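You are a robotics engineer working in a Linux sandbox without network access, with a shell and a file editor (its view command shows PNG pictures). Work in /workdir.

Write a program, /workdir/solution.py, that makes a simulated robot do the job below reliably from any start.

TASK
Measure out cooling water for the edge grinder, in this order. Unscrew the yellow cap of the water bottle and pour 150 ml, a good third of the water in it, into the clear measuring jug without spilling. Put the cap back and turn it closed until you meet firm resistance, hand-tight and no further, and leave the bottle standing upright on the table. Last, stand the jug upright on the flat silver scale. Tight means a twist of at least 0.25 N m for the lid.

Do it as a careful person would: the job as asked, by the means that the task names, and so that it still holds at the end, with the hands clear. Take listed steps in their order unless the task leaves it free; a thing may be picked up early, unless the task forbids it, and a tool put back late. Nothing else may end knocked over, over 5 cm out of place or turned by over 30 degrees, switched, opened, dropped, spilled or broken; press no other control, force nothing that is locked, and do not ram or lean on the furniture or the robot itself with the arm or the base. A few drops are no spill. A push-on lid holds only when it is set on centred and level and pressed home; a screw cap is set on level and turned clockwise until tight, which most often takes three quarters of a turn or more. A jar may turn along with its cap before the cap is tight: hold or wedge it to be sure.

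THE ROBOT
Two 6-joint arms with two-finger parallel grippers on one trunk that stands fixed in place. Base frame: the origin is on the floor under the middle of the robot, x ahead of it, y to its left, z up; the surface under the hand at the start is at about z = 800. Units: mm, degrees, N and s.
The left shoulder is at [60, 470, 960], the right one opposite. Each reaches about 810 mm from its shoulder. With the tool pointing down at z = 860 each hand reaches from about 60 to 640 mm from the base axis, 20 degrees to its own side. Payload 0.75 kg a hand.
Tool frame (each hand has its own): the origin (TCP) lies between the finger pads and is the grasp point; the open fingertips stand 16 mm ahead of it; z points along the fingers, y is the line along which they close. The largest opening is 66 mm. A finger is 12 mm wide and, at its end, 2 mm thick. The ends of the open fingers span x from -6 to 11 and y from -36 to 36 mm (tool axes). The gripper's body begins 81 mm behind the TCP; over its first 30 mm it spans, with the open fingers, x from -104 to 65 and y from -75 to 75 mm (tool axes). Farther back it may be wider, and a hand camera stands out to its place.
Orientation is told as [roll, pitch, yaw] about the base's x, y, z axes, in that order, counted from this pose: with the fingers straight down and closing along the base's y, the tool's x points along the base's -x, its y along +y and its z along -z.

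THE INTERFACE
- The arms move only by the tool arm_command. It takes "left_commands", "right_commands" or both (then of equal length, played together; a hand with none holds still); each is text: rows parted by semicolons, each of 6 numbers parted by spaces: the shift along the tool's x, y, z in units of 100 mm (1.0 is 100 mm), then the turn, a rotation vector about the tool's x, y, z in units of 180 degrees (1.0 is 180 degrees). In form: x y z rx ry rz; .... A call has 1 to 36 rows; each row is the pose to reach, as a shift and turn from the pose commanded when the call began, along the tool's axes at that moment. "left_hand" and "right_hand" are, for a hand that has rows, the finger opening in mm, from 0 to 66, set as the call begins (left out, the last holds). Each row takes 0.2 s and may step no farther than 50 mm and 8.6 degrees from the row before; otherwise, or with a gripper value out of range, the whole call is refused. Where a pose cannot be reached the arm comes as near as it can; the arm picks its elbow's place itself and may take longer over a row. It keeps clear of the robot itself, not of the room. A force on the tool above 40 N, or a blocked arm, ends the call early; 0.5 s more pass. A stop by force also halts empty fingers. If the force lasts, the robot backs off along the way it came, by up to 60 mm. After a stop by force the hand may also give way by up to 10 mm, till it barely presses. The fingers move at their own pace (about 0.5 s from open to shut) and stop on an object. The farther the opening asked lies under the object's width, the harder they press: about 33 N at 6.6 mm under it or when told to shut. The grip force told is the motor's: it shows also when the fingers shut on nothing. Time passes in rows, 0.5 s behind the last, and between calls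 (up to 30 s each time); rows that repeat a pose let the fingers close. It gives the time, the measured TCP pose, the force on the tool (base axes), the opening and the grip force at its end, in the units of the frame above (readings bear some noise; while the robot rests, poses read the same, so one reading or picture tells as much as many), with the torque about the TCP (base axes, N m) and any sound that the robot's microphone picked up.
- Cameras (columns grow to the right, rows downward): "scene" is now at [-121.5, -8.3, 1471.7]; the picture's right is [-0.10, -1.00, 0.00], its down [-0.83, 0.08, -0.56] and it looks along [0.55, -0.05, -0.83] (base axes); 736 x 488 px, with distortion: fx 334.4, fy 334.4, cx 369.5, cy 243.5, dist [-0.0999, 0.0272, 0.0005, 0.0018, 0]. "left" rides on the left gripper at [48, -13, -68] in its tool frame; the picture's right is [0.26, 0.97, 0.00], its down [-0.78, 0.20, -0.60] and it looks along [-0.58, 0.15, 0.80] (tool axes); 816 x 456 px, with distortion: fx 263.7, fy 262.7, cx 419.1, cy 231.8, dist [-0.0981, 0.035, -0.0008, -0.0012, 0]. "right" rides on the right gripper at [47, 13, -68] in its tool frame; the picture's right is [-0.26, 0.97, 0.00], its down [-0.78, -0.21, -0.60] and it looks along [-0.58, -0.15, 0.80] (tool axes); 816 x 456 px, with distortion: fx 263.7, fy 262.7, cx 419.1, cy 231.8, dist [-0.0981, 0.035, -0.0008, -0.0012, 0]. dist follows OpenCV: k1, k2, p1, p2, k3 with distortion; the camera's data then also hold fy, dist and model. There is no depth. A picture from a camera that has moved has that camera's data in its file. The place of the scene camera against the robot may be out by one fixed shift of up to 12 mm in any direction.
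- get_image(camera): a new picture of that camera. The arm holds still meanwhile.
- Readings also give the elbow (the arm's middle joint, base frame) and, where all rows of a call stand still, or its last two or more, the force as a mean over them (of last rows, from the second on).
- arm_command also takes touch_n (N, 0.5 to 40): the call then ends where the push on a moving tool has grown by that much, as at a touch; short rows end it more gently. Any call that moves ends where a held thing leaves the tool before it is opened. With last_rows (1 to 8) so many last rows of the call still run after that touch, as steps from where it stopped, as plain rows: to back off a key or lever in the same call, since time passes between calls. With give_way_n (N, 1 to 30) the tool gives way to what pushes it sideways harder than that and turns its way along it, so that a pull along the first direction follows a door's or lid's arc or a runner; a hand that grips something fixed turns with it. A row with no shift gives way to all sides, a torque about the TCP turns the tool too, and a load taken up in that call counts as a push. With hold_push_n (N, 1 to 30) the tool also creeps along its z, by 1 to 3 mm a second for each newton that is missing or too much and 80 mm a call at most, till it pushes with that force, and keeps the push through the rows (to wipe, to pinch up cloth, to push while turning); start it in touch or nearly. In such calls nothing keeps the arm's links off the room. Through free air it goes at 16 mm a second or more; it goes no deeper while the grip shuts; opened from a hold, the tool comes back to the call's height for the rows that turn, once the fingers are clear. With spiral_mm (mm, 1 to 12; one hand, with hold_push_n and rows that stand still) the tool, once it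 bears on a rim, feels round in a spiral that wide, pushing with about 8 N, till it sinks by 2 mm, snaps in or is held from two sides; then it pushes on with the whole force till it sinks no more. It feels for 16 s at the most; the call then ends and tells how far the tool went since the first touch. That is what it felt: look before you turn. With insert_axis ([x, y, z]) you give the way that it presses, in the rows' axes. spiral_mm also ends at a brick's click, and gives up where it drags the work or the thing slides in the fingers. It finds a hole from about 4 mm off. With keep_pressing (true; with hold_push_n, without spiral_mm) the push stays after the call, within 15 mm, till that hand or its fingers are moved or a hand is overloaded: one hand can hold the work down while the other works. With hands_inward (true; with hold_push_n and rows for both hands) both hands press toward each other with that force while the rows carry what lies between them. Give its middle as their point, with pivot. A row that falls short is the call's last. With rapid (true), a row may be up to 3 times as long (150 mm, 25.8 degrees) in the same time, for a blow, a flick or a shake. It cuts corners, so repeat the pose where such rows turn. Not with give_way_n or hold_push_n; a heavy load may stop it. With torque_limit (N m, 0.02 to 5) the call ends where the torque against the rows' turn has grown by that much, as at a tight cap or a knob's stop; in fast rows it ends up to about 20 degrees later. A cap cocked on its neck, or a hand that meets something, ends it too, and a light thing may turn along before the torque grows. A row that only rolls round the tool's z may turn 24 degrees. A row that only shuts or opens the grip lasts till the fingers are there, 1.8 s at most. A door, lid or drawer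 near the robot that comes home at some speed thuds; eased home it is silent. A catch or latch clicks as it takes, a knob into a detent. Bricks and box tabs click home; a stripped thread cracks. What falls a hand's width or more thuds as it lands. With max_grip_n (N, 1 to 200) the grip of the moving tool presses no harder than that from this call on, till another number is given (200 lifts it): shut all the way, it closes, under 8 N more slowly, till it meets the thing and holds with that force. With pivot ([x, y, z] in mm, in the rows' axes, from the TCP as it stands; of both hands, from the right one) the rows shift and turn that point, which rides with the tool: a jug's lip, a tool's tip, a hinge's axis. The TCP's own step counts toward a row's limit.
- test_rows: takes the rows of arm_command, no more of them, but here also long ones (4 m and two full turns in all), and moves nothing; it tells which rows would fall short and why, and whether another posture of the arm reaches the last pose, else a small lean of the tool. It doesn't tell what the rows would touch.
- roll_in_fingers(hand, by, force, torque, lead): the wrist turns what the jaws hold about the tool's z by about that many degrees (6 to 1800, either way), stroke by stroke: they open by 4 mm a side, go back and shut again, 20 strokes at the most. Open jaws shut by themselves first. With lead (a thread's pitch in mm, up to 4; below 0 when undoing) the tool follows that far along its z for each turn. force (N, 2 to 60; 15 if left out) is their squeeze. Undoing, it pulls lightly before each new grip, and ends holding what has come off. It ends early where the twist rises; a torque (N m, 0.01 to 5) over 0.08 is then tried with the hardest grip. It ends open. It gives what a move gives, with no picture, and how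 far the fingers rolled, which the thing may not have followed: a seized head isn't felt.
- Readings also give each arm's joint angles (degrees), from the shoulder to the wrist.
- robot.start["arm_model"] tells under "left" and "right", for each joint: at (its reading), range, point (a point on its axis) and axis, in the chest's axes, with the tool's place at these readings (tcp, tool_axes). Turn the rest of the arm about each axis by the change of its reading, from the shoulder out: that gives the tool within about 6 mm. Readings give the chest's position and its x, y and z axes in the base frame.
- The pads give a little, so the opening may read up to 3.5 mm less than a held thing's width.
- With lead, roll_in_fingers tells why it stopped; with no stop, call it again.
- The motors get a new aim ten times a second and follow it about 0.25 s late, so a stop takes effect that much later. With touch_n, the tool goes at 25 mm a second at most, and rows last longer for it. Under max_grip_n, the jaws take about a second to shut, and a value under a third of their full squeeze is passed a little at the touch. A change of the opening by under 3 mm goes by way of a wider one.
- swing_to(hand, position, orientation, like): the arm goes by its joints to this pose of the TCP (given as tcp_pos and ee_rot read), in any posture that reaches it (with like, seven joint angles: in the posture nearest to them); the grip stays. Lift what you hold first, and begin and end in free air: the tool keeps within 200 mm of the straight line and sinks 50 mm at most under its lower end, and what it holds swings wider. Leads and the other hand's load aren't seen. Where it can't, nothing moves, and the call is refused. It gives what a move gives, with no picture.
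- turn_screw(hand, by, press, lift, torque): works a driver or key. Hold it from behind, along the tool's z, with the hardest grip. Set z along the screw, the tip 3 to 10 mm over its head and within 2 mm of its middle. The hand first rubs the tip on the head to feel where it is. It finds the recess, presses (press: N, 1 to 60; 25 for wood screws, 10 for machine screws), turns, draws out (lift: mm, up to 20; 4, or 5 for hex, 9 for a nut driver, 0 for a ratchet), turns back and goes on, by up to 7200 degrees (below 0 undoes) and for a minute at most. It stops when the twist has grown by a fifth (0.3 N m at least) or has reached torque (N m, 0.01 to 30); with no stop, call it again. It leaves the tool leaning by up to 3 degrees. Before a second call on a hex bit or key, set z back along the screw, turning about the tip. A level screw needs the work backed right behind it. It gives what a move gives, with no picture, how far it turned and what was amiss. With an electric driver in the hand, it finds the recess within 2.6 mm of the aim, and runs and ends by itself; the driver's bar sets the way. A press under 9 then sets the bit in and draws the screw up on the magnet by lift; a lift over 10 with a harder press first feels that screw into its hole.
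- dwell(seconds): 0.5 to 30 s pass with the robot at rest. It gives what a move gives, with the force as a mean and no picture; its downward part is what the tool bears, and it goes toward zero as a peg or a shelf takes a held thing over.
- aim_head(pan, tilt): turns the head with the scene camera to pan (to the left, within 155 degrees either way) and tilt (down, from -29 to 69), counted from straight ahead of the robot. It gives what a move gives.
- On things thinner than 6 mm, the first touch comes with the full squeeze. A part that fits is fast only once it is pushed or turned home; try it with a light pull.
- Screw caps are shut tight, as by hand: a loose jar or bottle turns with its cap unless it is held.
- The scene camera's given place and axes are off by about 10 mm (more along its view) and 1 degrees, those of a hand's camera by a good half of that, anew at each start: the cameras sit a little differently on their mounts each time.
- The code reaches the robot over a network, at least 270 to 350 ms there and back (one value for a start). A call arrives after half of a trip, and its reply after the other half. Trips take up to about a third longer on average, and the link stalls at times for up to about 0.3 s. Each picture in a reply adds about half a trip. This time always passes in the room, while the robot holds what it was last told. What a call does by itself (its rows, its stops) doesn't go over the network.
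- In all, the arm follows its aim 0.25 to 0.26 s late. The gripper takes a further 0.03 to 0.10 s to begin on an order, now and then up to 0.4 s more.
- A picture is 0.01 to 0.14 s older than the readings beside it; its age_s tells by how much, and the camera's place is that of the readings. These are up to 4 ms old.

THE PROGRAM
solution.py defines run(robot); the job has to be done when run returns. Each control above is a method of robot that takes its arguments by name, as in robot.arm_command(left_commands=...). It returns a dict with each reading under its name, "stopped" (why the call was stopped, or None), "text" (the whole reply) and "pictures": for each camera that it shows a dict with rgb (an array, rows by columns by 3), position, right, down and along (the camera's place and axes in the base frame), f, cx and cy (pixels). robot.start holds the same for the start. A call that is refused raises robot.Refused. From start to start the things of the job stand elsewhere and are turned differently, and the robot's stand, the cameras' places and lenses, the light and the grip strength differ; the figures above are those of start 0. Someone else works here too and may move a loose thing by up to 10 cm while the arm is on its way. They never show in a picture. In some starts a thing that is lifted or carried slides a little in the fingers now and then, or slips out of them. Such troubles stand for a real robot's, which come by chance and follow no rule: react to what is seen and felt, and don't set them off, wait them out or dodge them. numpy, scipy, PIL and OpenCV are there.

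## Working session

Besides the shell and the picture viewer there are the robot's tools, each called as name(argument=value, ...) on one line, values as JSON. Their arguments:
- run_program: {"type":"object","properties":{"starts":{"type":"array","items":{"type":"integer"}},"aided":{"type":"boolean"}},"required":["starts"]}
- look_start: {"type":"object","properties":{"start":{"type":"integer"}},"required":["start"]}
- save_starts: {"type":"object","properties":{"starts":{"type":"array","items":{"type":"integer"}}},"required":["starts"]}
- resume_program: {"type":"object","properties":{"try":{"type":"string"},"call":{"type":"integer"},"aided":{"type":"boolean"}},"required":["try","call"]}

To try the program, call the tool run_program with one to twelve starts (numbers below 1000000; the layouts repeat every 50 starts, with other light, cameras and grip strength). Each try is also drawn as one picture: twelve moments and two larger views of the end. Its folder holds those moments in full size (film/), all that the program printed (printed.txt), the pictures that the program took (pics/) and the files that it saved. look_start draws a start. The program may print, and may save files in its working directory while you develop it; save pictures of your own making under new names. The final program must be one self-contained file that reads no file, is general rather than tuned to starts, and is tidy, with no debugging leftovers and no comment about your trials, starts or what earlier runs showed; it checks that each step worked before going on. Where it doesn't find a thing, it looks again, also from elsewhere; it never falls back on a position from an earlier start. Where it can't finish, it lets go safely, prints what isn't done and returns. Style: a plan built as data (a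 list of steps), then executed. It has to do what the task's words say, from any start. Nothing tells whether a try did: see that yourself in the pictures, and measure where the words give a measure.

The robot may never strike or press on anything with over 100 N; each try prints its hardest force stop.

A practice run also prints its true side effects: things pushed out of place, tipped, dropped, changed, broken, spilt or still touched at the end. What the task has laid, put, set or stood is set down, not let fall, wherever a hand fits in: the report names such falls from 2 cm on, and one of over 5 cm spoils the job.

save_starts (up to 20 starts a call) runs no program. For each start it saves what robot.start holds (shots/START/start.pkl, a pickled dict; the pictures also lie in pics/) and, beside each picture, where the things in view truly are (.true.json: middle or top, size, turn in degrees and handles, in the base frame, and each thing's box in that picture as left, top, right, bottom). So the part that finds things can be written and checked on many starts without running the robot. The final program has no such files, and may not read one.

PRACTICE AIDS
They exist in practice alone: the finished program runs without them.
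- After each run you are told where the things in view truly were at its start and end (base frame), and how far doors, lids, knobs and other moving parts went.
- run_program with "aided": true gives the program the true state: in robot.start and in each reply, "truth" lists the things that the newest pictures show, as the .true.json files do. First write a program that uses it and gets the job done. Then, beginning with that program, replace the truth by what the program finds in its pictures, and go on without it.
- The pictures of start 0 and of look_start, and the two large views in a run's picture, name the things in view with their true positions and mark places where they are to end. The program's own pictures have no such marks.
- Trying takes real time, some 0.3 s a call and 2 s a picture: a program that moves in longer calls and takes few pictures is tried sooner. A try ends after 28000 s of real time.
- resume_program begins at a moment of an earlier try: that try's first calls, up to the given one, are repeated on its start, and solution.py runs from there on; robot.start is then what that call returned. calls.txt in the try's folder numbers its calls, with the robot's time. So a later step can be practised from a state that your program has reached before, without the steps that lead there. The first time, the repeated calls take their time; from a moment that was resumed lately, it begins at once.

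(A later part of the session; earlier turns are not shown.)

```bash
cd /workdir && wc solution.py; cat dev/s3_job.py
```

```text
 1733  9274 75703 solution.py
# ---------------------------------------------------------------- what is known of the room

BOTTLE_BALLS = np.array([[0.0, 0, z, 33] for z in range(20, 141, 15)] + [[0, 0, 160, 27], [0, 0, 180, 18], [0, 0, 202, 16]])
HANDLE_BALLS = np.array([[x, 0, z, 12] for x in (70, JUG_HANDLE - 12) for z in range(42, 119, 19)])
JUG_BALLS = np.array([[*(toward(a) * np.interp(z, [0, 125, 145], [JUG_BASE, JUG_RIM - 1, rim_radius(a)]) + z * UP), 2]
                      for z in (25, 55, 85, 115, 130, 145) for a in range(0, 360, 10)] + list(HANDLE_BALLS))
NO_BALLS = np.zeros((0, 4))


class Job:
    """The robot, and where the things are. The bottle's and the jug's poses are those of their bases."""

    def __init__(self, robot):
        self.robot = robot
        readings = dict(robot.start, stops=0)
        self.left, self.right = self.arms = [Arm(robot, readings, name) for name in ("left", "right")]
        self.eye = self.scale = self.jug = self.stand = self.felt = None
        self.glass = NO_BALLS
        self.bottle_hold = self.cap_hold = None  # poses in the holding hand's frame
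        self.hold_was_seen = self.cap_was_turned = False
        self.leg = None  # the carry of the jug that is under way
        self.neck_shift = np.zeros(3)  # from where the left arm puts the neck to where the right camera sees it
        self.tilt_reached = 0.0

    @property
    def bottle(self):
        return self.left.pose @ self.bottle_hold if self.bottle_hold else self.stand

    @property
    def hold_is_good(self):
        return self.hold_was_seen and (self.bottle_hold @ BOTTLE_GRASP).distance(Pose([0, 0, 0])) < 32

    @property
    def neck(self):
        return self.bottle.shifted(self.neck_shift)

    @property
    def yellow(self):
        """The profile of what is yellow on the bottle."""
        return BARE_RING if self.cap_hold else RING_AND_CAP

    def holding(self, bottle):
        """The left hand's pose that gives the bottle this pose."""
        return bottle @ self.bottle_hold.inverse()

    def look(self, pictures=1):
        taken = [self.robot.get_image(camera="scene")["pictures"]["scene"] for _ in range(pictures)]
        return View(dict(taken[0], rgb=np.mean([picture["rgb"] for picture in taken], 0)), self.eye)

    def obstacles(self, arm, **instead):
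        """What an arm has to keep clear of. The bottle and the jug may be given other poses, or None."""
        other = self.left if arm is self.right else self.right
        poses = {"bottle": self.bottle, "jug": self.jug, "other": other.pose, **instead}
        shapes = {"bottle": BOTTLE_BALLS, "jug": JUG_BALLS}
        things = [placed(balls, poses[name]) for name, balls in shapes.items() if poses[name]]
        return np.vstack([self.glass, other.balls(other.solve(poses["other"] or other.resting)), *things])

    def from_scale(self, places):
        """How far places are from the scale's edge."""
        return norm((abs(self.scale.inverse() @ places)[..., :2] - [SCALE_LENGTH / 2, SCALE_WIDTH / 2]).clip(0))

    def free_places(self, radius, near):
        """Places where the bare table was seen all round, the nearest first."""
        around = self.felt[:, None] + radius * toward(np.arange(0.0, 360, 45))
        seen = (cdist(around.reshape(-1, 3), self.felt).min(1).reshape(-1, 8) < 35).all(1)
        return sorted(self.felt[seen & (self.from_scale(self.felt) > radius + 15)], key=lambda place: norm(place - near))


def taken_up(arm, poses, width=OPEN, load=NO_BALLS):
    return np.vstack([balls for pose in poses for balls in (arm.balls(arm.solve(pose), width), placed(load, pose))])


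def room(arm, poses, obstacles, width=OPEN, load=NO_BALLS):
    """The least gap that an arm and its load leave in these poses; far below zero where it cannot reach them."""
    for pose in poses:
        if arm.slack(pose) < 0:
            return arm.slack(pose) - 1000
    return gap(taken_up(arm, poses, width, load), obstacles)


# ---------------------------------------------------------------- finding the things

# the hand's heading and reach from its shoulder, its height, and its lean, dip and roll
SURVEY = [(25, 380, 1170, -20, 70, -25), (45, 435, 1130, 15, 82, 40),
          (62, 420, 1130, 20, 55, -10), (45, 330, 1120, 0, 100, 0)]
# the camera's bearing and rise from the thing that it looks at
VIEWPOINTS = [(25, 35), (0, 45), (45, 25), (20, 55), (-25, 30), (-20, 50), (0, 25), (12, 30), (-12, 38)]


def survey_with(arm):
    """Pictures of the table from four postures, each with its joint readings; the steepest first."""
    taken = []
    for heading, reach, z, lean, dip, roll in SURVEY:
        axes = about_z(heading * arm.side) @ turn([-lean * arm.side, 0, 0]) @ tool_axes(0, dip, roll * arm.side)
        arm.sweep(Pose(at_height(arm.shoulder + toward(heading * arm.side) * reach, z), axes), grip=OPEN)
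        arm.wait(0.5)
        taken.append((arm.look(), arm.solve(arm.pose, arm.joints) - arm.offsets))
    arm.mount = find_mount(arm, [view for view, _ in taken])
    return sorted(taken, key=lambda entry: entry[0].pose.R[2, 2])


def find_bottle(job, views):
    """The pose of the bottle, standing on the table, or None."""
    for view in views:
        for middle in yellow_spots(view):
            guess = Pose(at_height(view.on_level(middle, TABLE + job.yellow[:, 1].mean()), TABLE))
            if norm(guess.p - job.left.shoulder) < 780:
                found = fit_yellow(view, guess, job.yellow, [7, 7, 0.01])
                if found:
                    return found
    return None


def look_for_bottle(job):
    bottle = find_bottle(job, (look() for look in (job.look, job.left.look, job.right.look)))
    if not bottle:
        raise Trouble("the bottle is not to be seen standing on the table")
    return bottle


def views_of(job, arm, target):
    """Views of a point from one side after another, taken by an arm that keeps well clear of things."""
    for bearing, rise in VIEWPOINTS:
        direction = about_z(heading_of(arm.shoulder - target) + arm.side * bearing) @ about_y(-rise)[:, 0]
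        poses = [arm.facing(target, target + distance * direction) for distance in range(260, 600, 40)]
        around = job.obstacles(arm)
        pose = next((pose for pose in poses if arm.slack(pose) > 0 and pose.p[2] > 1070
                     and gap(np.vstack([arm.balls(q) for q in arm.way_to(pose)]), around) > 30), None)
        if pose:
            arm.sweep(pose)
            yield arm.look()


def look_for_jug(job, expected, scene, within=125.0):
    """The jug's pose, from the scene's view and more and more of the right hand's, until its rim stands out clearly."""
    rim = expected + JUG_HEIGHT * UP
    evidence = [rim_evidence(scene, rim[2])]
    for view in views_of(job, job.right, rim):
        evidence.append(rim_evidence(view, rim[2]))
        found, score = find_rim(evidence, rim[2], rim, within)
        note('  jug', found.p, heading_of(found.R[:, 0]), 'score', score)
        if score > 7 and norm(found.p - rim) < 8 or score > 9 and len(evidence) >= 3:
            job.right.rest()
            return found.shifted(-JUG_HEIGHT * UP)
    raise Trouble("the jug is not to be seen standing upright")


def jug_is_at(jug, views):
    """The jug's pose as the views show it, if that is next to the given one; else None."""
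    rim = jug.p + JUG_HEIGHT * UP
    found, score = find_rim([rim_evidence(view, rim[2]) for view in views], rim[2], rim, 110)
    note('  jug at', found.p - rim, heading_of(found.R[:, 0]), 'score', score)
    return jug.shifted(found.p - rim) if score > 5.5 and norm(found.p - rim) < 8 else None


def find_things(job):
    for arm in job.arms:
        arm.swing(Pose([300, -480 * arm.side, 1160], tool_axes(0, 90)))
    job.robot.aim_head(pan=-8 if job.eye else 3, tilt=47)
    job.eye = None
    scene = job.look(pictures=2)
    job.eye, taken, sightings = scene.pose, {}, []
    for arm in job.arms:
        taken[arm] = survey_with(arm)
        arm.rest()
        sightings += sight_table(arm, taken[arm], scene)
    job.eye = calibrate(scene, job.arms, sightings)
    views = [scene.seen_from(job.eye)]
    views += [view.seen_from(arm.forward(q + arm.offsets) @ arm.mount) for arm in job.arms for view, q in taken[arm]]
    job.felt = thinned(views[0].on_level(np.vstack([pixels for *_, pixels in sightings]), TABLE), 25)
    job.glass = np.array([[x, y, TABLE + z, 16] for x, y, _ in find_glass(views[0]) for z in (60, 115, 165)]).reshape(-1, 4)
    job.scale = next(filter(None, map(find_scale, views)), None)
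    job.stand = find_bottle(job, [job.look()] + views)
    if not job.scale or not job.stand:
        raise Trouble(f"the {'bottle' if job.scale else 'scale'} is not to be seen")
    rim, score = find_rim([rim_evidence(view, TABLE + JUG_HEIGHT) for view in views], TABLE + JUG_HEIGHT)
    job.jug = rim.shifted(-JUG_HEIGHT * UP)
    if score < 11:
        job.jug = look_for_jug(job, job.jug.p, job.look(2), within=400)
    note('found', job.stand.p, job.jug.p, heading_of(job.jug.R[:, 0]), score, job.scale.p, len(job.felt))


def check_jug(job):
    """Make sure that the jug still stands where it is thought to, or find it anew. Gives whether it did."""
    scene, before = job.look(2), job.jug
    if not jug_is_at(before, [scene]):
        found = look_for_jug(job, before.p, scene)
        if norm(found.p - before.p) > 8:
            job.jug = found
    return job.jug is before


# ---------------------------------------------------------------- the bottle

BOTTLE_GRIP = np.array([0.0, 0.0, 93.0])
BOTTLE_GRASP = Pose(BOTTLE_GRIP + [3, 0, 0], tool_axes(0, 0))
BOTTLE_PASS = Pose(BOTTLE_GRIP + [11, 0, 0], tool_axes(0, 0))  # deeper in, the open fingers stand wider apart
WORKING_HEIGHT = 95.0
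FULL_WEIGHT, NEWTON_PER_ML = 4.3, 0.00981


def best_side(job, place):
    """An upright bottle's pose at a place, turned to where the left hand best gets at it, and the room there."""
    arm = job.left
    options, around = [], job.obstacles(arm, bottle=None, other=None)
    for veer in sorted(range(-80, 81, 10), key=abs):
        bottle = Pose(place, about_z(heading_of(place - arm.shoulder) + veer))
        poses = [bottle @ BOTTLE_GRASP] + [bottle.shifted(z * UP) @ BOTTLE_PASS for z in (0, 60, 120, 192)]
        wrist_flipped = any(arm.solve(pose)[4] > 0 for pose in poses)
        spare = -2000 if wrist_flipped else room(arm, poses, around)
        options.append((min(spare, 20) - 0.1 * abs(veer), bottle, spare))
        if spare > 20:
            break
    return max(options, key=lambda option: option[0])[1:]


def close_in_on_bottle(job):
    """Bring the open left fingers round the cap; False if the bottle or the jug is no longer where it was."""
    arm = job.left
    job.stand, spare = best_side(job, job.stand.p)
    note('side', heading_of(job.stand.R[:, 0]) - heading_of(job.stand.p - arm.shoulder), spare)
    if spare < 0:
        raise Trouble("there is no room to take the bottle")
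    axes = job.stand.R @ tool_axes(0, 50)
    arm.sweep(Pose(job.stand @ [0, 0, MOUTH] - 75 * axes[:, 2], axes), grip=OPEN)
    seen = fit_yellow(arm.look(), job.stand, job.yellow, [5, 5, 2], least=0.35)
    if not seen:
        return False
    arm.sweep(seen.shifted(192 * UP) @ BOTTLE_PASS)
    arm.move(seen.shifted(142 * UP) @ BOTTLE_PASS, mm=10)
    if not job.cap_hold:
        seen = fit_yellow(arm.look(), seen, RING_AND_CAP, [2, 2, 1.5], least=0.25) and seen
    if not (seen and check_jug(job)):
        arm.move(arm.target.shifted(60 * UP))
        return False
    job.stand = Pose(at_height(seen.p, TABLE), seen.R)
    return True


def holds_bottle(arm):
    return 12 < arm.width < 64


def note_hold(job):
    """See how the bottle sits in the left fingers now. Gives whether it sits well."""
    arm, hold = job.left, BOTTLE_GRASP.inverse()
    if not holds_bottle(arm):
        raise Trouble("the bottle slipped out of the fingers")
    seen = arm.width > 50 and fit_label(arm.look().seen_from(arm.mount), hold, hold @ BOTTLE_GRIP)
    job.bottle_hold, job.hold_was_seen = seen or job.bottle_hold, bool(seen)
    return job.hold_is_good


def grip_bottle(job):
    """Come down round the bottle from its cap, shut the fingers, and lift it."""
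    arm, grasp = job.left, job.stand @ BOTTLE_GRASP
    arm.move(job.stand.shifted(92 * UP) @ BOTTLE_PASS, mm=8)
    arm.settle(arm.target, mm=1.5, tries=2)
    arm.move(job.stand @ BOTTLE_PASS, grasp, mm=6)
    arm.grip(0)
    tell(arm, 'grip')
    if not holds_bottle(arm):
        raise Trouble("the fingers missed the bottle")
    job.bottle_hold, job.hold_was_seen = arm.pose.inverse() @ job.stand, False
    arm.load = FULL_WEIGHT - NEWTON_PER_ML * WANTED_ML * (job.tilt_reached > 0)
    eased = arm.eased(grasp, arm.load)
    arm.move(eased.shifted(6 * UP), eased.shifted(WORKING_HEIGHT * UP), mm=7)
    note_hold(job); truth('water bottle')


def take_bottle(job):
    """Have the bottle well in the left hand; where it has slid far in the fingers, put it down and take it anew."""
    for _ in range(6):
        if job.bottle_hold and not job.hold_is_good:
            set_bottle_down(job)
        if not job.bottle_hold:
            job.left.rest()
            job.stand = look_for_bottle(job)
            if close_in_on_bottle(job):
                grip_bottle(job)
        if job.bottle_hold and job.hold_is_good:
            return
    raise Trouble("the bottle could not be taken")


def arc(pivot, start, end, bow):
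    """Poses that lead from start to end round an upright axis, bowed in toward it."""
    swing = wrapped(heading_of(end.p - pivot) - heading_of(start.p - pivot))
    unswung = end.turned(about_z(-swing), pivot)
    change = np.r_[unswung.p - start.p, turn_vector(unswung.R @ start.R.T)]
    inward = bow * toward(heading_of(pivot - start.p))
    return [start.nudged(share * change).shifted(np.sin(np.pi * share) * inward).turned(about_z(share * swing), pivot)
            for share in np.linspace(0, 1, len(start.line_to(end, 16, 4)) + 1 + bow // 10)]


def carry_bottle(job, bottle):
    """Carry the upright bottle to a pose, no higher than what is in the way asks for."""
    arm = job.left
    here, there = arm.eased(arm.target, arm.load), job.holding(bottle)
    load, around = placed(BOTTLE_BALLS, job.bottle_hold), job.obstacles(arm, bottle=None)
    options = []
    for rise, bow in product(range(0, 140, 15), (0, 50, 100)):
        z = max(here.p[2], there.p[2]) + rise
        way = arc(arm.shoulder, *(Pose(at_height(pose.p, z), pose.R) for pose in (here, there)), bow)
< truncated lines 309-535 >
...(job.right.moment[2] - job.left.moment[2]) / 2


def tighten_cap(job):
    """Turn the cap on, the last of the way in small steps, until it resists firmly. Gives False if it missed the thread."""
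    arm, twists = job.right, []
    arm.screw(0.75 * THREAD_TURN, THREAD_PITCH)
    while len(twists) < 110:
        if arm.roll > STROKE:
            if cap_comes_off(job):
                return False
            regrip_cap(job, -60)
        arm.screw(4 if twists and twists[-1] > 0.15 else 8, THREAD_PITCH, degrees=4)
        twists.append(twist(job))
        note('twist', arm.roll, arm.joints[5] - arm.goal[5], arm.moment[2], job.left.moment[2], (job.neck.inverse() @ arm.pose.p))
        if len(twists) >= 4 and min(twists[-4:]) > LEAST_TWIST or min(twists[-2:]) > LEAST_TWIST and twists[-1] > FIRM_TWIST:
            return True
    raise Trouble("the cap does not get tight")


def close_bottle(job):
    """Screw the cap on. One that is left on the neck after some trouble is first taken off again."""
    arm = job.right
    unscrew_cap(job)
    present_bottle(job)
    if not any(set_cap_on(job, aside) and tighten_cap(job) for aside in CAP_SEARCH):
        raise Trouble("the cap does not go onto the neck")
    arm.grip(CAP_OPENING)
    arm.draw_back(50)
    seen = fit_yellow(arm.look(), job.neck, RING_AND_CAP, [4, 4, 2], least=0.5); truth('water bottle', 'lid')
    arm.rest()
    if not seen:
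        raise Trouble("the cap is not to be seen sitting level on the bottle")


# ---------------------------------------------------------------- pouring

WAITING_TILT, BRIM_TILT = 64.0, 76.0
POURING_TILT = 85.1  # here the bottle keeps all but the wanted amount


def pouring_way(job):
    """The bottle's pose over the jug as a function of its tilt, from the side that leaves the most room."""
    def way(heading, side, height):
        def bottle_at(tilt):
            axes = about_z(heading) @ turn([-side * tilt, 0, 0])
            back = np.interp(tilt, [0, 45, 60], [155, 45, 22])
            above = np.interp(tilt, [0, 45, 60, 68, 85], [165, 130, 62, 42, 28])
            lip = rim + (height + above) * UP - back * toward(heading + 90 * side)
            return Pose(lip - axes @ [0, side * MOUTH_RADIUS, MOUTH], axes)
        return bottle_at

    options, rim = [], job.jug.p + JUG_HEIGHT * UP
    to_jug = (rim - job.left.shoulder)[:2]
    load, around = placed(BOTTLE_BALLS, job.bottle_hold), job.obstacles(job.left, bottle=None, other=None)
    for side, veer, height in product((1, -1), range(-45, 46, 15), (0, 12, 25)):
        bottle_at = way(heading_of(to_jug) - side * np.degrees(np.arcsin(135 / norm(to_jug))) + veer, side, height)
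        poses = [job.holding(bottle_at(tilt)) for tilt in (0, 15, 30, 45, 55, 62, 68, 76, 88)]
        spare = room(job.left, poses, around, job.left.width, load)
        strain = max(job.left.strain(pose, FULL_WEIGHT) for pose in poses)
        options.append((min(spare, 14) - 0.1 * abs(veer) - 0.15 * height - 12 * strain + 2 * side, spare, bottle_at))
        options[-1][2].dbg = side, veer, height, round(strain, 2)
    _, spare, bottle_at = max(options, key=lambda option: option[0])
    note('pour way', bottle_at.dbg, spare)
    if spare < 3:
        raise Trouble("there is no room to pour")
    return bottle_at


def tilt_bottle(job, bottle_at, start, end, degrees):
    tilts = np.linspace(start, end, int(abs(end - start) / degrees) + 2)[1:]
    job.left.follow([job.holding(bottle_at(tilt)) for tilt in tilts])


def bottle_tilt(job):
    return angle_between(UP, job.bottle.R[:, 2])


def bring_mouth_over_jug(job, bottle_at):
    """Tilt the bottle, short of pouring. Gives whether it is still well held and the jug still under its mouth."""
    for start, end, degrees in ((0, 45, 2.5), (45, WAITING_TILT, 1.5)):
        tilt_bottle(job, bottle_at, start, end, degrees)
        if not (note_hold(job) and check_jug(job)):
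            return False
    return True


def let_water_run(job, bottle_at):
    """Tilt the bottle as far as leaves the rest of its water standing level with the lip, and let it run out."""
    arm, tilt = job.left, POURING_TILT - 1
    tilt_bottle(job, bottle_at, WAITING_TILT, BRIM_TILT, 1)
    arm.load = FULL_WEIGHT - NEWTON_PER_ML * WANTED_ML / 2
    tilt_bottle(job, bottle_at, BRIM_TILT, tilt, 0.3)
    note_hold(job)
    held = 0
    for _ in range(8):
        missing = POURING_TILT - bottle_tilt(job)
        if missing > 0.15:
            tilt_bottle(job, bottle_at, tilt, tilt + 0.9 * missing, 0.3)
            tilt, held = tilt + 0.9 * missing, 0
        elif held < 2:
            arm.wait(3.5)
            held += 1
        note('tilt', tilt, bottle_tilt(job), angle_between(UP, -arm.pose.R[:, 0]))
    job.tilt_reached = bottle_tilt(job)
    note_hold(job); note('TILT', job.tilt_reached, bottle_tilt(job), angle_between(UP, -arm.pose.R[:, 0])); peek(job); truth('water bottle')


def check_water(job):
    check_jug(job)
    views = chain([job.look(2)], views_of(job, job.right, job.jug.p + JUG_HEIGHT * UP))
    if not any(water_shows(view, job.jug) for view in views):
        raise Trouble("no water is to be seen in the jug")
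    job.right.rest()


def pour_water(job):
    for _ in range(5):
        if job.tilt_reached > POURING_TILT - 0.3:
            return
        take_bottle(job)
        check_jug(job)
        bottle_at = pouring_way(job)
        carry_bottle(job, bottle_at(0))
        try:
            if job.hold_is_good and bring_mouth_over_jug(job, bottle_at):
                let_water_run(job, bottle_at)
        finally:
            if holds_bottle(job.left):
                tilt_bottle(job, bottle_at, bottle_tilt(job), 0, 2.5)
    raise Trouble("the bottle could not be tilted over the jug")


# ---------------------------------------------------------------- the jug

RIM_OPENING, JUG_LIFT, JUG_WEIGHT = 40.0, 28.0, 3.1
JUG_DIPS = (75, 60, 50, 42, 35)
JUG_SWING = np.array([8.0, -3.5, 0.0])  # how the pinch shifts the jug's base: ahead of the fingers, and across them


def backward(pose):
    return toward(heading_of(pose.R[:, 1]) + 90)


def raised(pose, height):
    """A pinching hand's pose higher up, and a little way back so that the arm need not stretch more."""
    return pose.shifted(height * (UP + 0.25 * backward(pose)))


def aloof(pose):
    """A pose of the hand well clear of the jug, from which it can come straight to the given one."""
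    return pose.shifted(60 * (UP + backward(pose)))


class Leg:
    """One carry of the jug, pinched by its wall: the hand's poses from coming in to having left."""

    def __init__(self, arm, jug, place, dip, side, veer, end_veer):
        def pinch(base, veer):
            heading = about_z(heading_of(base - arm.shoulder) + 5 * side + veer)
            return Pose(base + heading @ [np.interp(dip, [40, 90], [19, 0]), 53 * side, JUG_HEIGHT - 20],
                        heading @ turn([-4 * side, 0, 0]) @ tool_axes(0, dip))

        self.arm, self.take = arm, pinch(jug.p, veer)
        swing = about_z(heading_of(self.take.R[:, 1]) - 90) @ (JUG_SWING * [1, side, 1])
        self.hold = self.take.inverse() @ jug.shifted(swing)
        self.put = pinch(place, end_veer)
        self.put = self.put.shifted(place - (self.put @ self.hold).p)
        self.from_handle = abs(heading_of(jug.inverse() @ self.take.p))
        top = max(jug.p[2], place[2]) + JUG_LIFT
        self.eased = arm.eased(self.take, JUG_WEIGHT)
        self.lifted, self.over = raised(self.eased, top - jug.p[2]), raised(self.put, top - place[2])
        self.before, self.after = raised(self.take, 60), raised(self.put, 60)
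        stretch = max(0, 58 - arm.solve(self.take)[2]) + 0.3 * max(0, 58 - arm.solve(self.put)[2])
        self.merit = 0.5 * dip - 0.1 * (abs(veer) + abs(end_veer)) - stretch - 20 * arm.strain(self.take, JUG_WEIGHT)
        self.dbg = arm.name, dip, side, veer, end_veer, place

    def balls(self):
        """The room that the arm and the jug take up on their way."""
        carried = [self.take, self.eased, self.lifted, *self.lifted.line_to(self.over, 35, 20), self.put]
        return np.vstack([taken_up(self.arm, [self.before, self.after], RIM_OPENING),
                          taken_up(self.arm, carried, RIM_OPENING, placed(JUG_BALLS[::2], self.hold))])


def possible_legs(job, arm, jug, place, end_veers, **instead):
    """The ways in which an arm can carry the jug to a place, the best first."""
    legs = [Leg(arm, jug, place, *choice) for choice in product(JUG_DIPS, (1, -1), range(-60, 61, 12), end_veers)]
    around = job.obstacles(arm, jug=None, other=None, **instead)
    for leg in sorted(legs, key=lambda leg: -leg.merit):
        slide = leg.eased.p - leg.take.p
        if (45 < leg.from_handle < 130
                and (norm(slide) < 5 or job.from_scale(jug.p + slide) > JUG_BASE + 10)
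                and all(arm.slack(pose, elbow=32) > 0 for pose in (leg.take, leg.before))
                and all(arm.slack(pose) > 0 for pose in (leg.put, leg.after, aloof(leg.before), aloof(leg.after)))
                and gap(arm.balls(arm.solve(leg.take), RIM_OPENING), placed(HANDLE_BALLS, jug)) > 8
                and gap(leg.balls(), around) > 10):
            yield leg


def plan_legs(job, **instead):
    """The carries that bring the jug onto the scale: one if a hand reaches that far, else two by way of the table."""
    pan = job.scale @ PAN

    def onto_pan(jug, arms):
        ends = [(arm, pan + short * toward(heading_of(arm.shoulder - pan))) for short in (0, 20) for arm in arms]
        legs = (next(possible_legs(job, arm, jug, end, (0, 25, -25), **instead), None) for arm, end in ends)
        return max(filter(None, legs), key=lambda leg: leg.merit - 0.4 * norm((leg.put @ leg.hold).p - pan), default=None)

    direct = onto_pan(job.jug, job.arms)
    if direct:
        return [direct]
    for place in job.free_places(JUG_BASE, at_height(pan, TABLE) + [-40, 170, 0])[:8]:
        for arm in job.arms:
            for first in islice(possible_legs(job, arm, job.jug, place, (0, 30, -30), **instead), 6):
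                second = onto_pan(first.put @ first.hold, [job.right])
                if second:
                    return [first, second]
    return []


def holds_jug(arm):
    return 0.8 < arm.width < 20


def set_jug_down(job, put):
    arm = job.leg.arm
    set_down(arm, put)
    peek(arm); truth('measuring jug')
    job.jug, job.leg = put @ job.leg.hold, None
    arm.grip(RIM_OPENING)
    above = raised(put, 60)
    arm.move(above, aloof(above), mm=8)
    arm.rest()


def carry_jug(job, leg):
    """Carry the jug one leg, unless it is no longer where the leg begins."""
    arm = leg.arm
    note('leg', leg.dbg)
    arm.sweep(aloof(leg.before), RIM_OPENING)
    arm.move(leg.before, mm=10)
    if not jug_is_at(job.jug, [job.look(2), arm.look()]):
        arm.move(aloof(leg.before))
        arm.rest()
        return
    arm.move(leg.take, mm=6)
    arm.grip(0)
    tell(arm, 'pinch'); peek(arm); truth('measuring jug')
    if not holds_jug(arm):
        raise Trouble("the fingers missed the jug's wall")
    job.leg, arm.load = leg, JUG_WEIGHT
    arm.move(raised(leg.eased, 4), leg.lifted, mm=4)
    tell(arm, 'lifted')
    arm.move(leg.over, mm=10, degrees=3)
    tell(arm, 'over'); peek(arm); truth('measuring jug')
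    set_jug_down(job, leg.put)


def stand_jug(job):
    check_jug(job)
    for leeway in (20, 20, 30, 35, 35):
        if job.jug.p[2] < TABLE + 5:
            scene = job.look()
            job.scale, job.stand = find_scale(scene) or job.scale, find_bottle(job, [scene]) or job.stand
        elif norm(job.jug.p - job.scale @ PAN) < leeway:
            return
        legs = plan_legs(job)
        if not legs:
            raise Trouble("no hand can bring the jug to the scale")
        carry_jug(job, legs[0])
        job.jug = look_for_jug(job, job.jug.p, job.look(2)); truth('measuring jug')
    raise Trouble("the jug did not get onto the scale")


# ---------------------------------------------------------------- the plan

def withdraw(arm, opening=None):
    """Open a hand where it is, and take it straight up and away."""
    arm.load = 0.0
    if opening:
        arm.grip(opening)
    if arm.target.p[2] < 1150:
        arm.move(arm.target.shifted(max(45, 1085 - arm.target.p[2]) * UP), mm=8)
    arm.rest()


def recover(job):
    """After trouble: find out what is still held, put the jug down, and bring free hands out of the way."""
    leg = job.leg
    if leg:
        put, over = min((leg.take, leg.lifted), (leg.put, leg.over), key=lambda end: norm(end[0].p - leg.arm.pose.p))
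        if holds_jug(leg.arm):
            leg.arm.move(over, mm=8, degrees=3)
            set_jug_down(job, put)
        else:
            job.jug, job.leg = Pose(at_height(leg.arm.pose.p, put.p[2]), leg.arm.pose.R) @ leg.hold, None
    if not holds_cap(job.right):
        job.cap_hold = None
    withdraw(job.right, None if job.cap_hold else 46)
    if not (job.bottle_hold and holds_bottle(job.left)):
        job.bottle_hold = None
        withdraw(job.left, OPEN if abs(job.left.pose.R[2, 2]) < 0.3 else RIM_OPENING)


def let_go(job):
    """Put down what is still held: the bottle, and the cap on a free place of the table."""
    if job.bottle_hold:
        set_bottle_down(job)
    if job.cap_hold:
        arm, around = job.right, job.obstacles(job.right)
        poses = (Pose(place + 16 * UP, tool_axes(heading_of(place - arm.shoulder), 90))
                 for place in job.free_places(40, arm.resting.p))
        pose = next((pose for pose in poses if room(arm, [pose, pose.shifted(200 * UP)], around) > 15), None)
        if pose:
            arm.sweep(pose.shifted(250 * UP))
            arm.move(pose.shifted(25 * UP), mm=12)
            arm.move(pose, mm=3)
            withdraw(arm, CAP_OPENING)


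PLAN = [
    ("find the things", find_things),
    ("take the bottle", take_bottle),
    ("unscrew the cap", unscrew_cap),
    ("pour 150 ml into the jug", pour_water),
    ("screw the cap back on", close_bottle),
    ("stand the bottle on the table", stand_bottle),
    ("see that the water is in the jug", check_water),
    ("stand the jug on the scale", stand_jug),
]


def attempt(job, *steps):
    """Do steps in turn. Gives whether they all worked."""
    try:
        for step in steps:
            step(job)
    except (Trouble, job.robot.Refused, ValueError) as trouble:
        print(f"Trouble: {trouble}."); note('TROUBLE', trouble)
        peek(job, job.left, job.right); truth('water bottle', 'lid', 'measuring jug')
        return False
    return True


def run(robot):
    job = Job(robot)
    for number, (_, step) in enumerate(PLAN):
        if not (attempt(job, step) or attempt(job, recover, step) or attempt(job, recover, step)):
            attempt(job, recover, let_go)
            print("Not done: " + "; ".join(name for name, _ in PLAN[number:]) + ".")
            return
```

```bash
cd /workdir && python3 - <<'E'
import glob,difflib
def seq(d): return ''.join({'arm_command':'a','get_image':'i','dwell':'d','swing_to':'s','aim_head':'h'}.get(l.split()[-1],'?') for l in open(d+'/calls.txt'))
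for d in sorted(glob.glob('runs/02[45]_*')):
    print(d[5:], seq(d)[31:])
E
cat runs/024_start35/printed.txt; ls runs/025_start49/pics | grep png | tr '\n' ' '
```

```text
024_start28 iiaiaaiiiaaaaiiiaiaaiaiaaaaaaaaaiaaiiaiaiiiaiaaiiiaaiaddiaaiiaiiaiaiaiaaaaaaaaaaaaaaaaaaiaiiiaiaaaaaiiiiiiiiaaiiiaaaaaaaaaiiaia
024_start29 iiaiaaiiiaaaaiiiaiaaiaiaaaaaaaaaaaaiaaiiaiaiiiaiaaiiiaaiaaddiaaiiaiiaiaiaiaaaaaaaaaaaaaaaaiaiiiaiaaaaaiiiiiiiiaaiiiaaaaaaaaaiiaia
024_start30 iiaiaaiiiaaaaiaaaaaaaaiaiaaiiiaaaaiiiaaiaaiaiaaaaaaaaiaaiiaiaiiiaiaaiiiaaiaddiaaiiaiiaiaiaiaaaaaaaaaaaaaaaaiaiiiaaiaaaaaiiiiiiiiaaiiiaaaaaaaaaiiaia
024_start31 iiaiaaiiiaaaaiiiaiaaiaiaaaaaaaaaaaaiaaiiaiaiiiaiaaiiiaiaaaiaddiaaiiaiaaiiaiaiaiaaaaaaaaaaaaaaaaiaiiiaiaaaaaiiiiiiiiaaiiiaaaaaaaaaiiaia
024_start32 iiaiaaiiiaaaaaiiiaaiaaiaiaaaaaaaaaaiaaiiaiaiiiaiiiaiaiaaaiaaddiaaiiaiiaiaiaiaaaaaaaaaaaaaaaaaaiaiiiaaiaaaaaaiiiiiiiiaaiiiaaaaaaaaaaiiaia
024_start33 iiaiaaiiiaaaaiiiaiaaiaiaaaaaaaaaaiaaiiaiaiiiaiiiaaiaaddiaaiiaiaaiiaiaiaiaaaaaaaaaaaaaaaiaiiiaiaaaaaiiiiiiiiaaiiiaaaaaaaaaiiaiaaaiiiaaiiaia
024_start34 iiaiaaiiiaaaaaiiiaaiaaiaiaaaaaaaaaaiaaiiaiaiiiaiaaiiiaaiaddiaaiiaiiaiaiaiaaaaaaaaaaaaaaaaaaiaiiiaaiaaaaaiiiiiiiiaaiiiaaaaaaaaaiiaia
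024_start35 iiaiaaiiiaaaaiiiaiaaaiaiaaaaaaaaiaaiiaiaaiiiaiaaiiiaiaaaiaddiaaiiaiaaiiaiaiaiaaaaaaaaaaaaaaaaaiaiiiaiaaaaaiiiiiiiiaaiiiaaaasasaaaiiaiaiaiaaiiiaaaaaaaaaiiaia
024_start36 iiaiaaiiiaaaaiiiaiaaiaiaaaaaaaaaaaiaaiiaiaiiiaiaaiiiaiaaaiaddiaaiiaiaaiiaiaiaiaaaaaaaaaaaaaaaaaaiaiiiaiaaaaaiiiiiiiiaaiiiaaaaaaaaaiiaiaiaaaiiiaaaaaaaaaiiaia
024_start37 iiaiaaiiiaaaaiiiaiaaaiaiaaaaaaaaaaiaaiiaiaiiiaiaiaiaaiiiaiaaaiaddiaaiiaiaaiiaiaiaiaaaaaaaaaaaaaaaaaaiaiiiaiaaaaaaiiiiiiiiaaiiiaaaaaaaaaiiaiaia
025_start38 iiaiaaiiiaaaaaaiiiaaiaaiaiaaaaaaaaaaaaiaaiiaiaiiiaiiiaaiaddiaaiiaiiaiaiaiaaaaaaaaaaaaaaaaiaiiiaaiaaaaaiiiiiiiiaaiiiaaaaaaaaaiiaiaia
025_start39 iiaiaaiiiaaaaaiiiaiaaiaiaaaaaaaaaaaaiaaiiaiaiiiaiaaiiiaaiaddiaaiiaiiaiaiaiaaaaaaaaaaaaaaaaaaiaiiiaiaaaaaiiiiiiiiaaiiiaaaaaaaaaiiaiaaaiiiaaaaaaaaaiiaia
025_start40 iiaiaaiiiaaaaaiiiaaiaaiaiaaaaaaaaiaaiiaiaiiiaiaaiiiaaiaaddiaaiiaiaaiiaiaiaiaaaaaaaaaaaaaaaaiaiiiaaiaaaaaiiiiiiiiaaiiiaaaaaaaaaiiaia
025_start41 iiaiaaiiiaaaaaiiiaaiaaiaiaaaaaaaaiaaiiaiaiiiaiaaiiiaaiaddiaaiiaiaaiiaiaiaiaaaaaaaaaaaaaaaaaaiaiiiaaiaaaaaiiiiiiiiaaiiiaaaaaaaaaiiaia
025_start42 iiaiaaiiiaaaaiiiaaiaaiaiaaaaaaaaaaaaiaaiiaiaiiiaiaaiiiaaiaddiaaiiaiiaiaiaiaaaaaaaaaaaaaaaaiaiiiaaiaaaaaiiiiiiiiaaiiiaaaaaaaaaiiaia
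025_start43 iiaiaaiiiaaaaaaiiiaaiaaiaiaaaaaaaaaaiaaiiaiaiiiaiaaiiiaiaaaiaaddiaaiiaiaaiaiaiaiaiaaaaaaaaaaaaaaaaaaiaiiiaaiaaaaaaiiiiiiiiaaiiiaaaaaaaaaiiaia
025_start44 iiaiaaiiiaaaaaiiiaaiaaaiaiaaaaaaaaiaaiiaiaiiiaiaaiiiaaiaddiaaiiaiaaiaiaiaiaiaaaaaaaaaaaaaaaiaiiiaaiaaaaaiiiiiiiiaaiiiaaaaaaaaaiiaia
025_start45 iiaiaaiiiaaaaaaiiiaaiaaiaiaaaaaaaaaaiaaiiaiaiiiaiiiaaiaddiaaiiaiiaiaiaiaaaaaaaaaaaaaaaaaaaiaiiiaaiaaaaaiiiiiiiiaaiiiaaaaaaaaaaiiaia
025_start46 iiaiaaiiiaaaaaiiiaiaaiaiaaaaaaaaaiaaiiaiaaiiiaiaaiiiaiaaaiaddiaaiiaiiaiaiaiaaaaaaaaaaaaaaaiaiiiaiaaaaaiiiiiiiiaaiiiaaaaaaaaaiiaiaia
025_start47 iiaiaaiiiaaaaiiiaiaaiaiaaaaaaaaaaaaiaaiiaiaiiiaiaaiiiaiaaaiaddiaaiiaiiaiaiaiaaaaaaaaaaaaaiaiiiaiaaaaaaiiiiiiiiaaiiiaaaaaaaaaiiaia
025_start48 iiaiaaiiiaaaaaiiiaiaaiaiaaaaaaaaiaaiiaiaiiiaiaaiiiaiaaaiaddiaaiiaiaaiiaiaiaiaaaaaaaaaaaaaaaiaiiiaaiaaaaaiiiiiiiiaaiiiaaaaaaaaaiiaia
025_start49 iiaiaaiiiaaaaiiiaiiiiaiaaaaaiaiaaiiiaaaaiiiaiaaaiaiaaaaaaaaaiaaiiaiaaiiiaiaaiiiaaiaddaddiaaiiaiaaiiaiaiaiaaaaaaaaaaaaaaaaaaiaiiiaiaaaaaiiiiiiiiaaiiiaaaaaaaaaiiaia
Trouble: the left arm was stopped (stopped in row 12 (left hand): the held thing left the tool; the commanded pose is now the measured one).
000_left.png 000_right.png 000_scene.png 004_scene.png 005_scene.png 009_left.png 013_left.png 017_left.png 021_left.png 026_right.png 030_right.png 034_right.png 038_right.png 041_scene.png 042_scene.png 044_left.png 048_left.png 049_scene.png 050_scene.png 057_left.png 058_scene.png 059_scene.png 062_left.png 063_left.png 064_scene.png 065_scene.png 068_left.png 076_scene.png 078_left.png 082_left.png 083_scene.png 084_scene.png 090_left.png 091_scene.png 092_scene.png 094_left.png 099_right.png 102_right.png 114_right.png 118_scene.png 119_scene.png 121_left.png 125_left.png 126_scene.png 127_scene.png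 129_right.png 133_left.png 134_scene.png 135_scene.png 138_left.png 147_left.png 150_scene.png 151_scene.png 153_right.png 156_left.png 157_left.png 160_right.png 162_right.png 164_right.png 186_right.png 188_left.png 189_scene.png 190_scene.png 192_left.png 199_scene.png 200_scene.png 201_scene.png 202_scene.png 203_scene.png 204_scene.png 205_scene.png 206_scene.png 209_scene.png 210_scene.png 211_left.png 222_scene.png 223_scene.png 225_right.png 
```

```bash
cd /workdir && sed -n 305,537p dev/s3_job.py
```

```text
        if not options or all(arm.slack(pose) > -3 for pose in way):
            options.append((gap(taken_up(arm, way, arm.width, load), around), way))
            if options[-1][0] > 22:
                break
    spare, way = max(options, key=lambda option: option[0])
    note('carry', way[0].p[2], spare, bow)
    if spare < 0:
        raise Trouble("there is no room to carry the bottle")
    arm.move(*arm.target.line_to(here, 6, 1), *way, there, mm=20)
    if note_hold(job) and job.holding(bottle).distance(there) > 5:
        arm.move(job.holding(bottle), mm=4, degrees=1.5)


def present_bottle(job):
    """Hold the bottle upright where the right hand can work on it from above."""
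    arm = job.left
    places = [np.array([x, y, TABLE + WORKING_HEIGHT + z]) for z in (0, 20) for y in (-160, -190) for x in (255, 230, 205)]
    poses = [Pose(place, about_z(heading_of(place - arm.shoulder))) for place in places]
    for _ in range(3):
        take_bottle(job)
        check_jug(job)
        load, around = placed(BOTTLE_BALLS, job.bottle_hold), job.obstacles(arm, bottle=None, other=None)
        carry_bottle(job, max(poses, key=lambda pose: min(35, room(arm, [job.holding(pose)], around, load=load))))
        tell(arm, 'station'); truth('water bottle')
        if job.hold_is_good:
            return
    raise Trouble("the bottle does not stay put in the fingers")


def place_for_bottle(job):
    """Where to stand the bottle: near where it stood, with room for the hand, and out of the jug's way."""
    options, start, end = [], job.jug.p, at_height(job.scale @ PAN, TABLE)
    legs = plan_legs(job, bottle=None)
    way = np.vstack([[*start, JUG_HANDLE], [*end, JUG_HANDLE]] + [leg.balls() for leg in legs])
    around = np.vstack([way, job.obstacles(job.left, bottle=None, other=None)])
    for place in [job.stand.p] + job.free_places(40, job.stand.p)[:70]:
        clear = gap(placed(BOTTLE_BALLS, Pose(place)), around)
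        if clear > 15 or not options:
            bottle, spare = best_side(job, place)
            options.append((min(clear, 35) + 2 * min(spare, 20) - 0.03 * norm(place - job.stand.p), bottle))
            if clear > 35 and spare > 20:
                break
    return max(options, key=lambda option: option[0])[1]


def set_down(arm, pose):
    """Lower a load to a pose, and on until it holds the hand up."""
    arm.move(pose, mm=2.5)
    arm.load = 0.0
    for depth in range(5, 100, 6):
        arm.move(pose.shifted(-depth * UP), mm=2)
        tell(arm, 'down')
        if arm.pose.p[2] > arm.target.p[2] + 2.5:
            return
    raise Trouble(f"nothing takes the {arm.name} hand's load")


def allow_for_slide(job):
    """Take a bottle whose label doesn't show to hang as low as the fingers' opening allows.

    One that leans far ahead is not fully righted, since that would bring the wrist down onto the table.
    """
    if not job.hold_was_seen:
        sunk = np.interp(job.left.width, [36, 50, 56], [117, 72, 52])
        job.bottle_hold = BOTTLE_GRASP.inverse() @ Pose(-sunk * UP)
    lean = 90 - angle_between(UP, job.bottle_hold.R[:, 2])
    job.bottle_hold = job.bottle_hold.turned(about_y(min(0, 4 - lean)), np.zeros(3))


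def set_bottle_down(job):
    """Stand the bottle on the table and leave it."""
    arm = job.left
    if norm((arm.target.p - job.stand.p)[:2]) > 25:
        note_hold(job)
        allow_for_slide(job)
        check_jug(job)
        job.stand = place_for_bottle(job)
        carry_bottle(job, job.stand.shifted(28 * UP))
    allow_for_slide(job)
    set_down(arm, job.holding(job.stand))
    job.bottle_hold = None; peek(arm); truth('water bottle')
    arm.grip(OPEN)
    clear = job.stand.shifted(207 * UP) @ BOTTLE_PASS
    arm.move(Pose(at_height(clear.p, arm.target.p[2] + 8), clear.R), clear, mm=9)
    arm.rest()


def stand_bottle(job):
    if job.bottle_hold:
        set_bottle_down(job)
    job.stand = look_for_bottle(job); truth('water bottle', 'lid')


# ---------------------------------------------------------------- the cap

CAP_GRASP, CAP_OPENING = 213.0, 52.0
CAP_IN_HAND = Pose([0, 0.4, CAP_GRASP], np.diag([1.0, -1.0, -1.0]))
ON_THREAD, ON_MOUTH = 3.8, 10.0  # how far above its closed place the loose cap rests
CAP_DRAG = np.array([0.0, -0.5, 0.0])  # how the soft arm gives way as the cap touches
CAP_SEARCH = [0.7 * np.sqrt(k) * toward(137.5 * k - 45) - CAP_DRAG for k in range(8)]
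STROKE = 160.0
FIRM_TWIST, LEAST_TWIST = 0.38, 0.29  # N m


def over_bottle(job, height, roll, aside=0.0):
    """The right hand's pose on the bottle's axis, pointing down at it; or aside, with the camera nearer the axis."""
    place = job.neck @ [0, 0, height]
    axes = tool_axes(heading_of(place - job.right.shoulder), 90, roll + job.right.offsets[5])
    return Pose(place, turn_onto(UP, job.neck.R[:, 2]) @ axes) @ Pose([-aside, 0, 0])


def holds_cap(arm):
    return 25 < arm.width < 36


def sight_neck(job, stops, aside):
    """Look down at the neck from these heights and rolls, and note where the lines of sight cross."""
    height_spread = 0.01 if job.cap_was_turned else 5  # the height shows well only while the cap is shut
    weights = np.diag(1 / np.square([30, 30, height_spread]))
    total = weights @ job.neck_shift
    for height, roll in stops:
        job.right.sweep(over_bottle(job, MOUTH + height, roll, aside))
        view = job.right.look()
        seen = fit_yellow(view, job.neck, job.yellow, [7, 7, 2], least=0.35)
        if not seen:
            raise Trouble("the bottle's neck is not to be seen")
        sight = unit(seen @ (job.yellow[:, 1].mean() * UP) - view.pose.p)
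        across = (np.eye(3) - 0.98 * np.outer(sight, sight)) / 0.5 ** 2
        weights, total = weights + across, total + across @ (seen.p - job.bottle.p)
        job.neck_shift = np.linalg.solve(weights, total)
        note('neck shift', seen.p - job.bottle.p, job.neck_shift, 'axis', job.neck.R[:, 2] * 57.3)


def grip_cap(job, roll):
    arm = job.right
    arm.grip(CAP_OPENING)
    sight_neck(job, [(45, 0), (32, roll)], 15)
    arm.move(over_bottle(job, MOUTH + 28, roll), mm=6)
    arm.move(over_bottle(job, CAP_GRASP, roll), mm=4)
    arm.settle(over_bottle(job, CAP_GRASP, roll))
    arm.grip(0)
    tell(arm, 'cap')
    if not holds_cap(arm):
        raise Trouble("the fingers missed the cap")


def regrip_cap(job, roll):
    arm = job.right
    arm.grip(CAP_OPENING)
    arm.draw_back(25)
    grip_cap(job, roll)


def cap_comes_off(job):
    """Pull lightly at the gripped cap. Gives whether it came along, and is now held clear of the neck."""
    arm = job.right
    before = job.bottle.inverse() @ arm.pose.p
    tell(arm, 'unscrewed'); note('seat', job.neck.inverse() @ arm.pose.p)
    arm.draw_back(15, mm=2)
    note('pulled', job.bottle.inverse() @ arm.pose.p - before); tell(job.left)
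    if not holds_cap(arm) or (job.bottle.inverse() @ arm.pose.p)[2] < before[2] + 8:
        return False
    job.cap_hold = CAP_IN_HAND
    arm.draw_back(35)
    note_cap(job); truth('lid')
    return True


def unscrew_cap(job):
    arm = job.right
    if job.cap_hold:
        return
    present_bottle(job)
    grip_cap(job, STROKE)
    job.cap_was_turned = True
    for _ in range(4):
        arm.screw(-20, THREAD_PITCH, degrees=3)
        arm.screw(20 - 2 * STROKE, THREAD_PITCH)
        if cap_comes_off(job):
            arm.rest()
            return
        regrip_cap(job, STROKE)
    raise Trouble("the cap does not come off")


def note_cap(job):
    """See how the cap sits in the right fingers now."""
    arm = job.right
    seen = holds_cap(arm) and fit_yellow(arm.look().seen_from(arm.mount), job.cap_hold, CAP, [4, 0.5, 4])
    if not seen:
        raise Trouble("the cap is not to be seen in the fingers")
    job.cap_hold = seen


def cap_on_neck(job):
    """Where the held cap's edge is, counted from its place on the closed bottle."""
    return job.right.pose @ job.cap_hold @ CAP_EDGE - job.neck @ CAP_EDGE


def set_cap_on(job, aside):
    """Line the cap up with the neck's ring and lower it. Gives whether it sank onto the thread; else it is lifted."""
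    arm = job.right

    def cap_at(place):
        pose = over_bottle(job, CAP_GRASP, -STROKE)
        return pose.shifted(job.neck @ CAP_EDGE + place - pose @ job.cap_hold @ CAP_EDGE)

    if not note_hold(job):
        raise Trouble("the bottle has shifted in the fingers")
    sight_neck(job, [(42, 0), (32, -STROKE)], 35)
    arm.move(cap_at(28 * UP), mm=6)
    note_cap(job)
    arm.move(cap_at(15 * UP + aside), mm=4)
    arm.settle(arm.target, mm=0.6)
    note('above', cap_on_neck(job)); peek(arm); truth('water bottle', 'lid')
    arm.move(arm.target @ Pose([0, 0, 15]), mm=1.5)
    note('on', cap_on_neck(job)); tell(arm); tell(job.left); peek(arm); truth('water bottle', 'lid')
    if cap_on_neck(job)[2] > (ON_THREAD + ON_MOUTH) / 2:
        arm.draw_back(32, mm=4)
        return False
    job.cap_hold = None
    return True


def twist(job):
    """The torque between cap and bottle, as both wrists feel it."""
    return (job.right.moment[2] - job.left.moment[2]) / 2


def tighten_cap(job):
    """Turn the cap on, the last of the way in small steps, until it resists firmly. Gives False if it missed the thread."""
    arm, twists = job.right, []
    arm.screw(0.75 * THREAD_TURN, THREAD_PITCH)
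```

```bash
cd /workdir && python3 - <<'E'
import glob,cv2,numpy as np
def row(d,names):
    ims=[]
    for f in names:
        im=cv2.imread(f); im=cv2.resize(im,(400,250),interpolation=cv2.INTER_AREA)
        cv2.putText(im,f.split('/')[1][4:]+' '+f.split('/')[-1],(3,16),0,0.5,(0,255,255),1); ims.append(im)
    return np.hstack(ims)
R=[]
d='runs/025_start49/pics/'
R.append(row(d,[d+n for n in ('057_left.png','062_left.png','063_left.png','090_left.png')]))
d='runs/024_start30/pics/'
L=[f for f in sorted(glob.glob(d+'*_left.png')) if int(f.split('/')[-1][:3])>40]; print(L[:8])
R.append(row(d,[L[1],L[2],L[4],L[5]]))
for d in ('runs/025_start39/pics/','runs/024_start36/pics/'):
    S=sorted(glob.glob(d+'*_scene.png')); print(S[-10:])
    R.append(row(d,[S[-7],S[-5],S[-3],S[-1]]))
cv2.imwrite('dev/extra.png',np.vstack(R))
E
```

```text
['runs/024_start30/pics/045_left.png', 'runs/024_start30/pics/049_left.png', 'runs/024_start30/pics/058_left.png', 'runs/024_start30/pics/072_left.png', 'runs/024_start30/pics/076_left.png', 'runs/024_start30/pics/084_left.png', 'runs/024_start30/pics/090_left.png', 'runs/024_start30/pics/114_left.png']
['runs/025_start39/pics/170_scene.png', 'runs/025_start39/pics/171_scene.png', 'runs/025_start39/pics/174_scene.png', 'runs/025_start39/pics/175_scene.png', 'runs/025_start39/pics/187_scene.png', 'runs/025_start39/pics/188_scene.png', 'runs/025_start39/pics/194_scene.png', 'runs/025_start39/pics/195_scene.png', 'runs/025_start39/pics/207_scene.png', 'runs/025_start39/pics/208_scene.png']
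['runs/024_start36/pics/178_scene.png', 'runs/024_start36/pics/179_scene.png', 'runs/024_start36/pics/182_scene.png', 'runs/024_start36/pics/183_scene.png', 'runs/024_start36/pics/195_scene.png', 'runs/024_start36/pics/196_scene.png', 'runs/024_start36/pics/204_scene.png', 'runs/024_start36/pics/205_scene.png', 'runs/024_start36/pics/217_scene.png', 'runs/024_start36/pics/218_scene.png']
```

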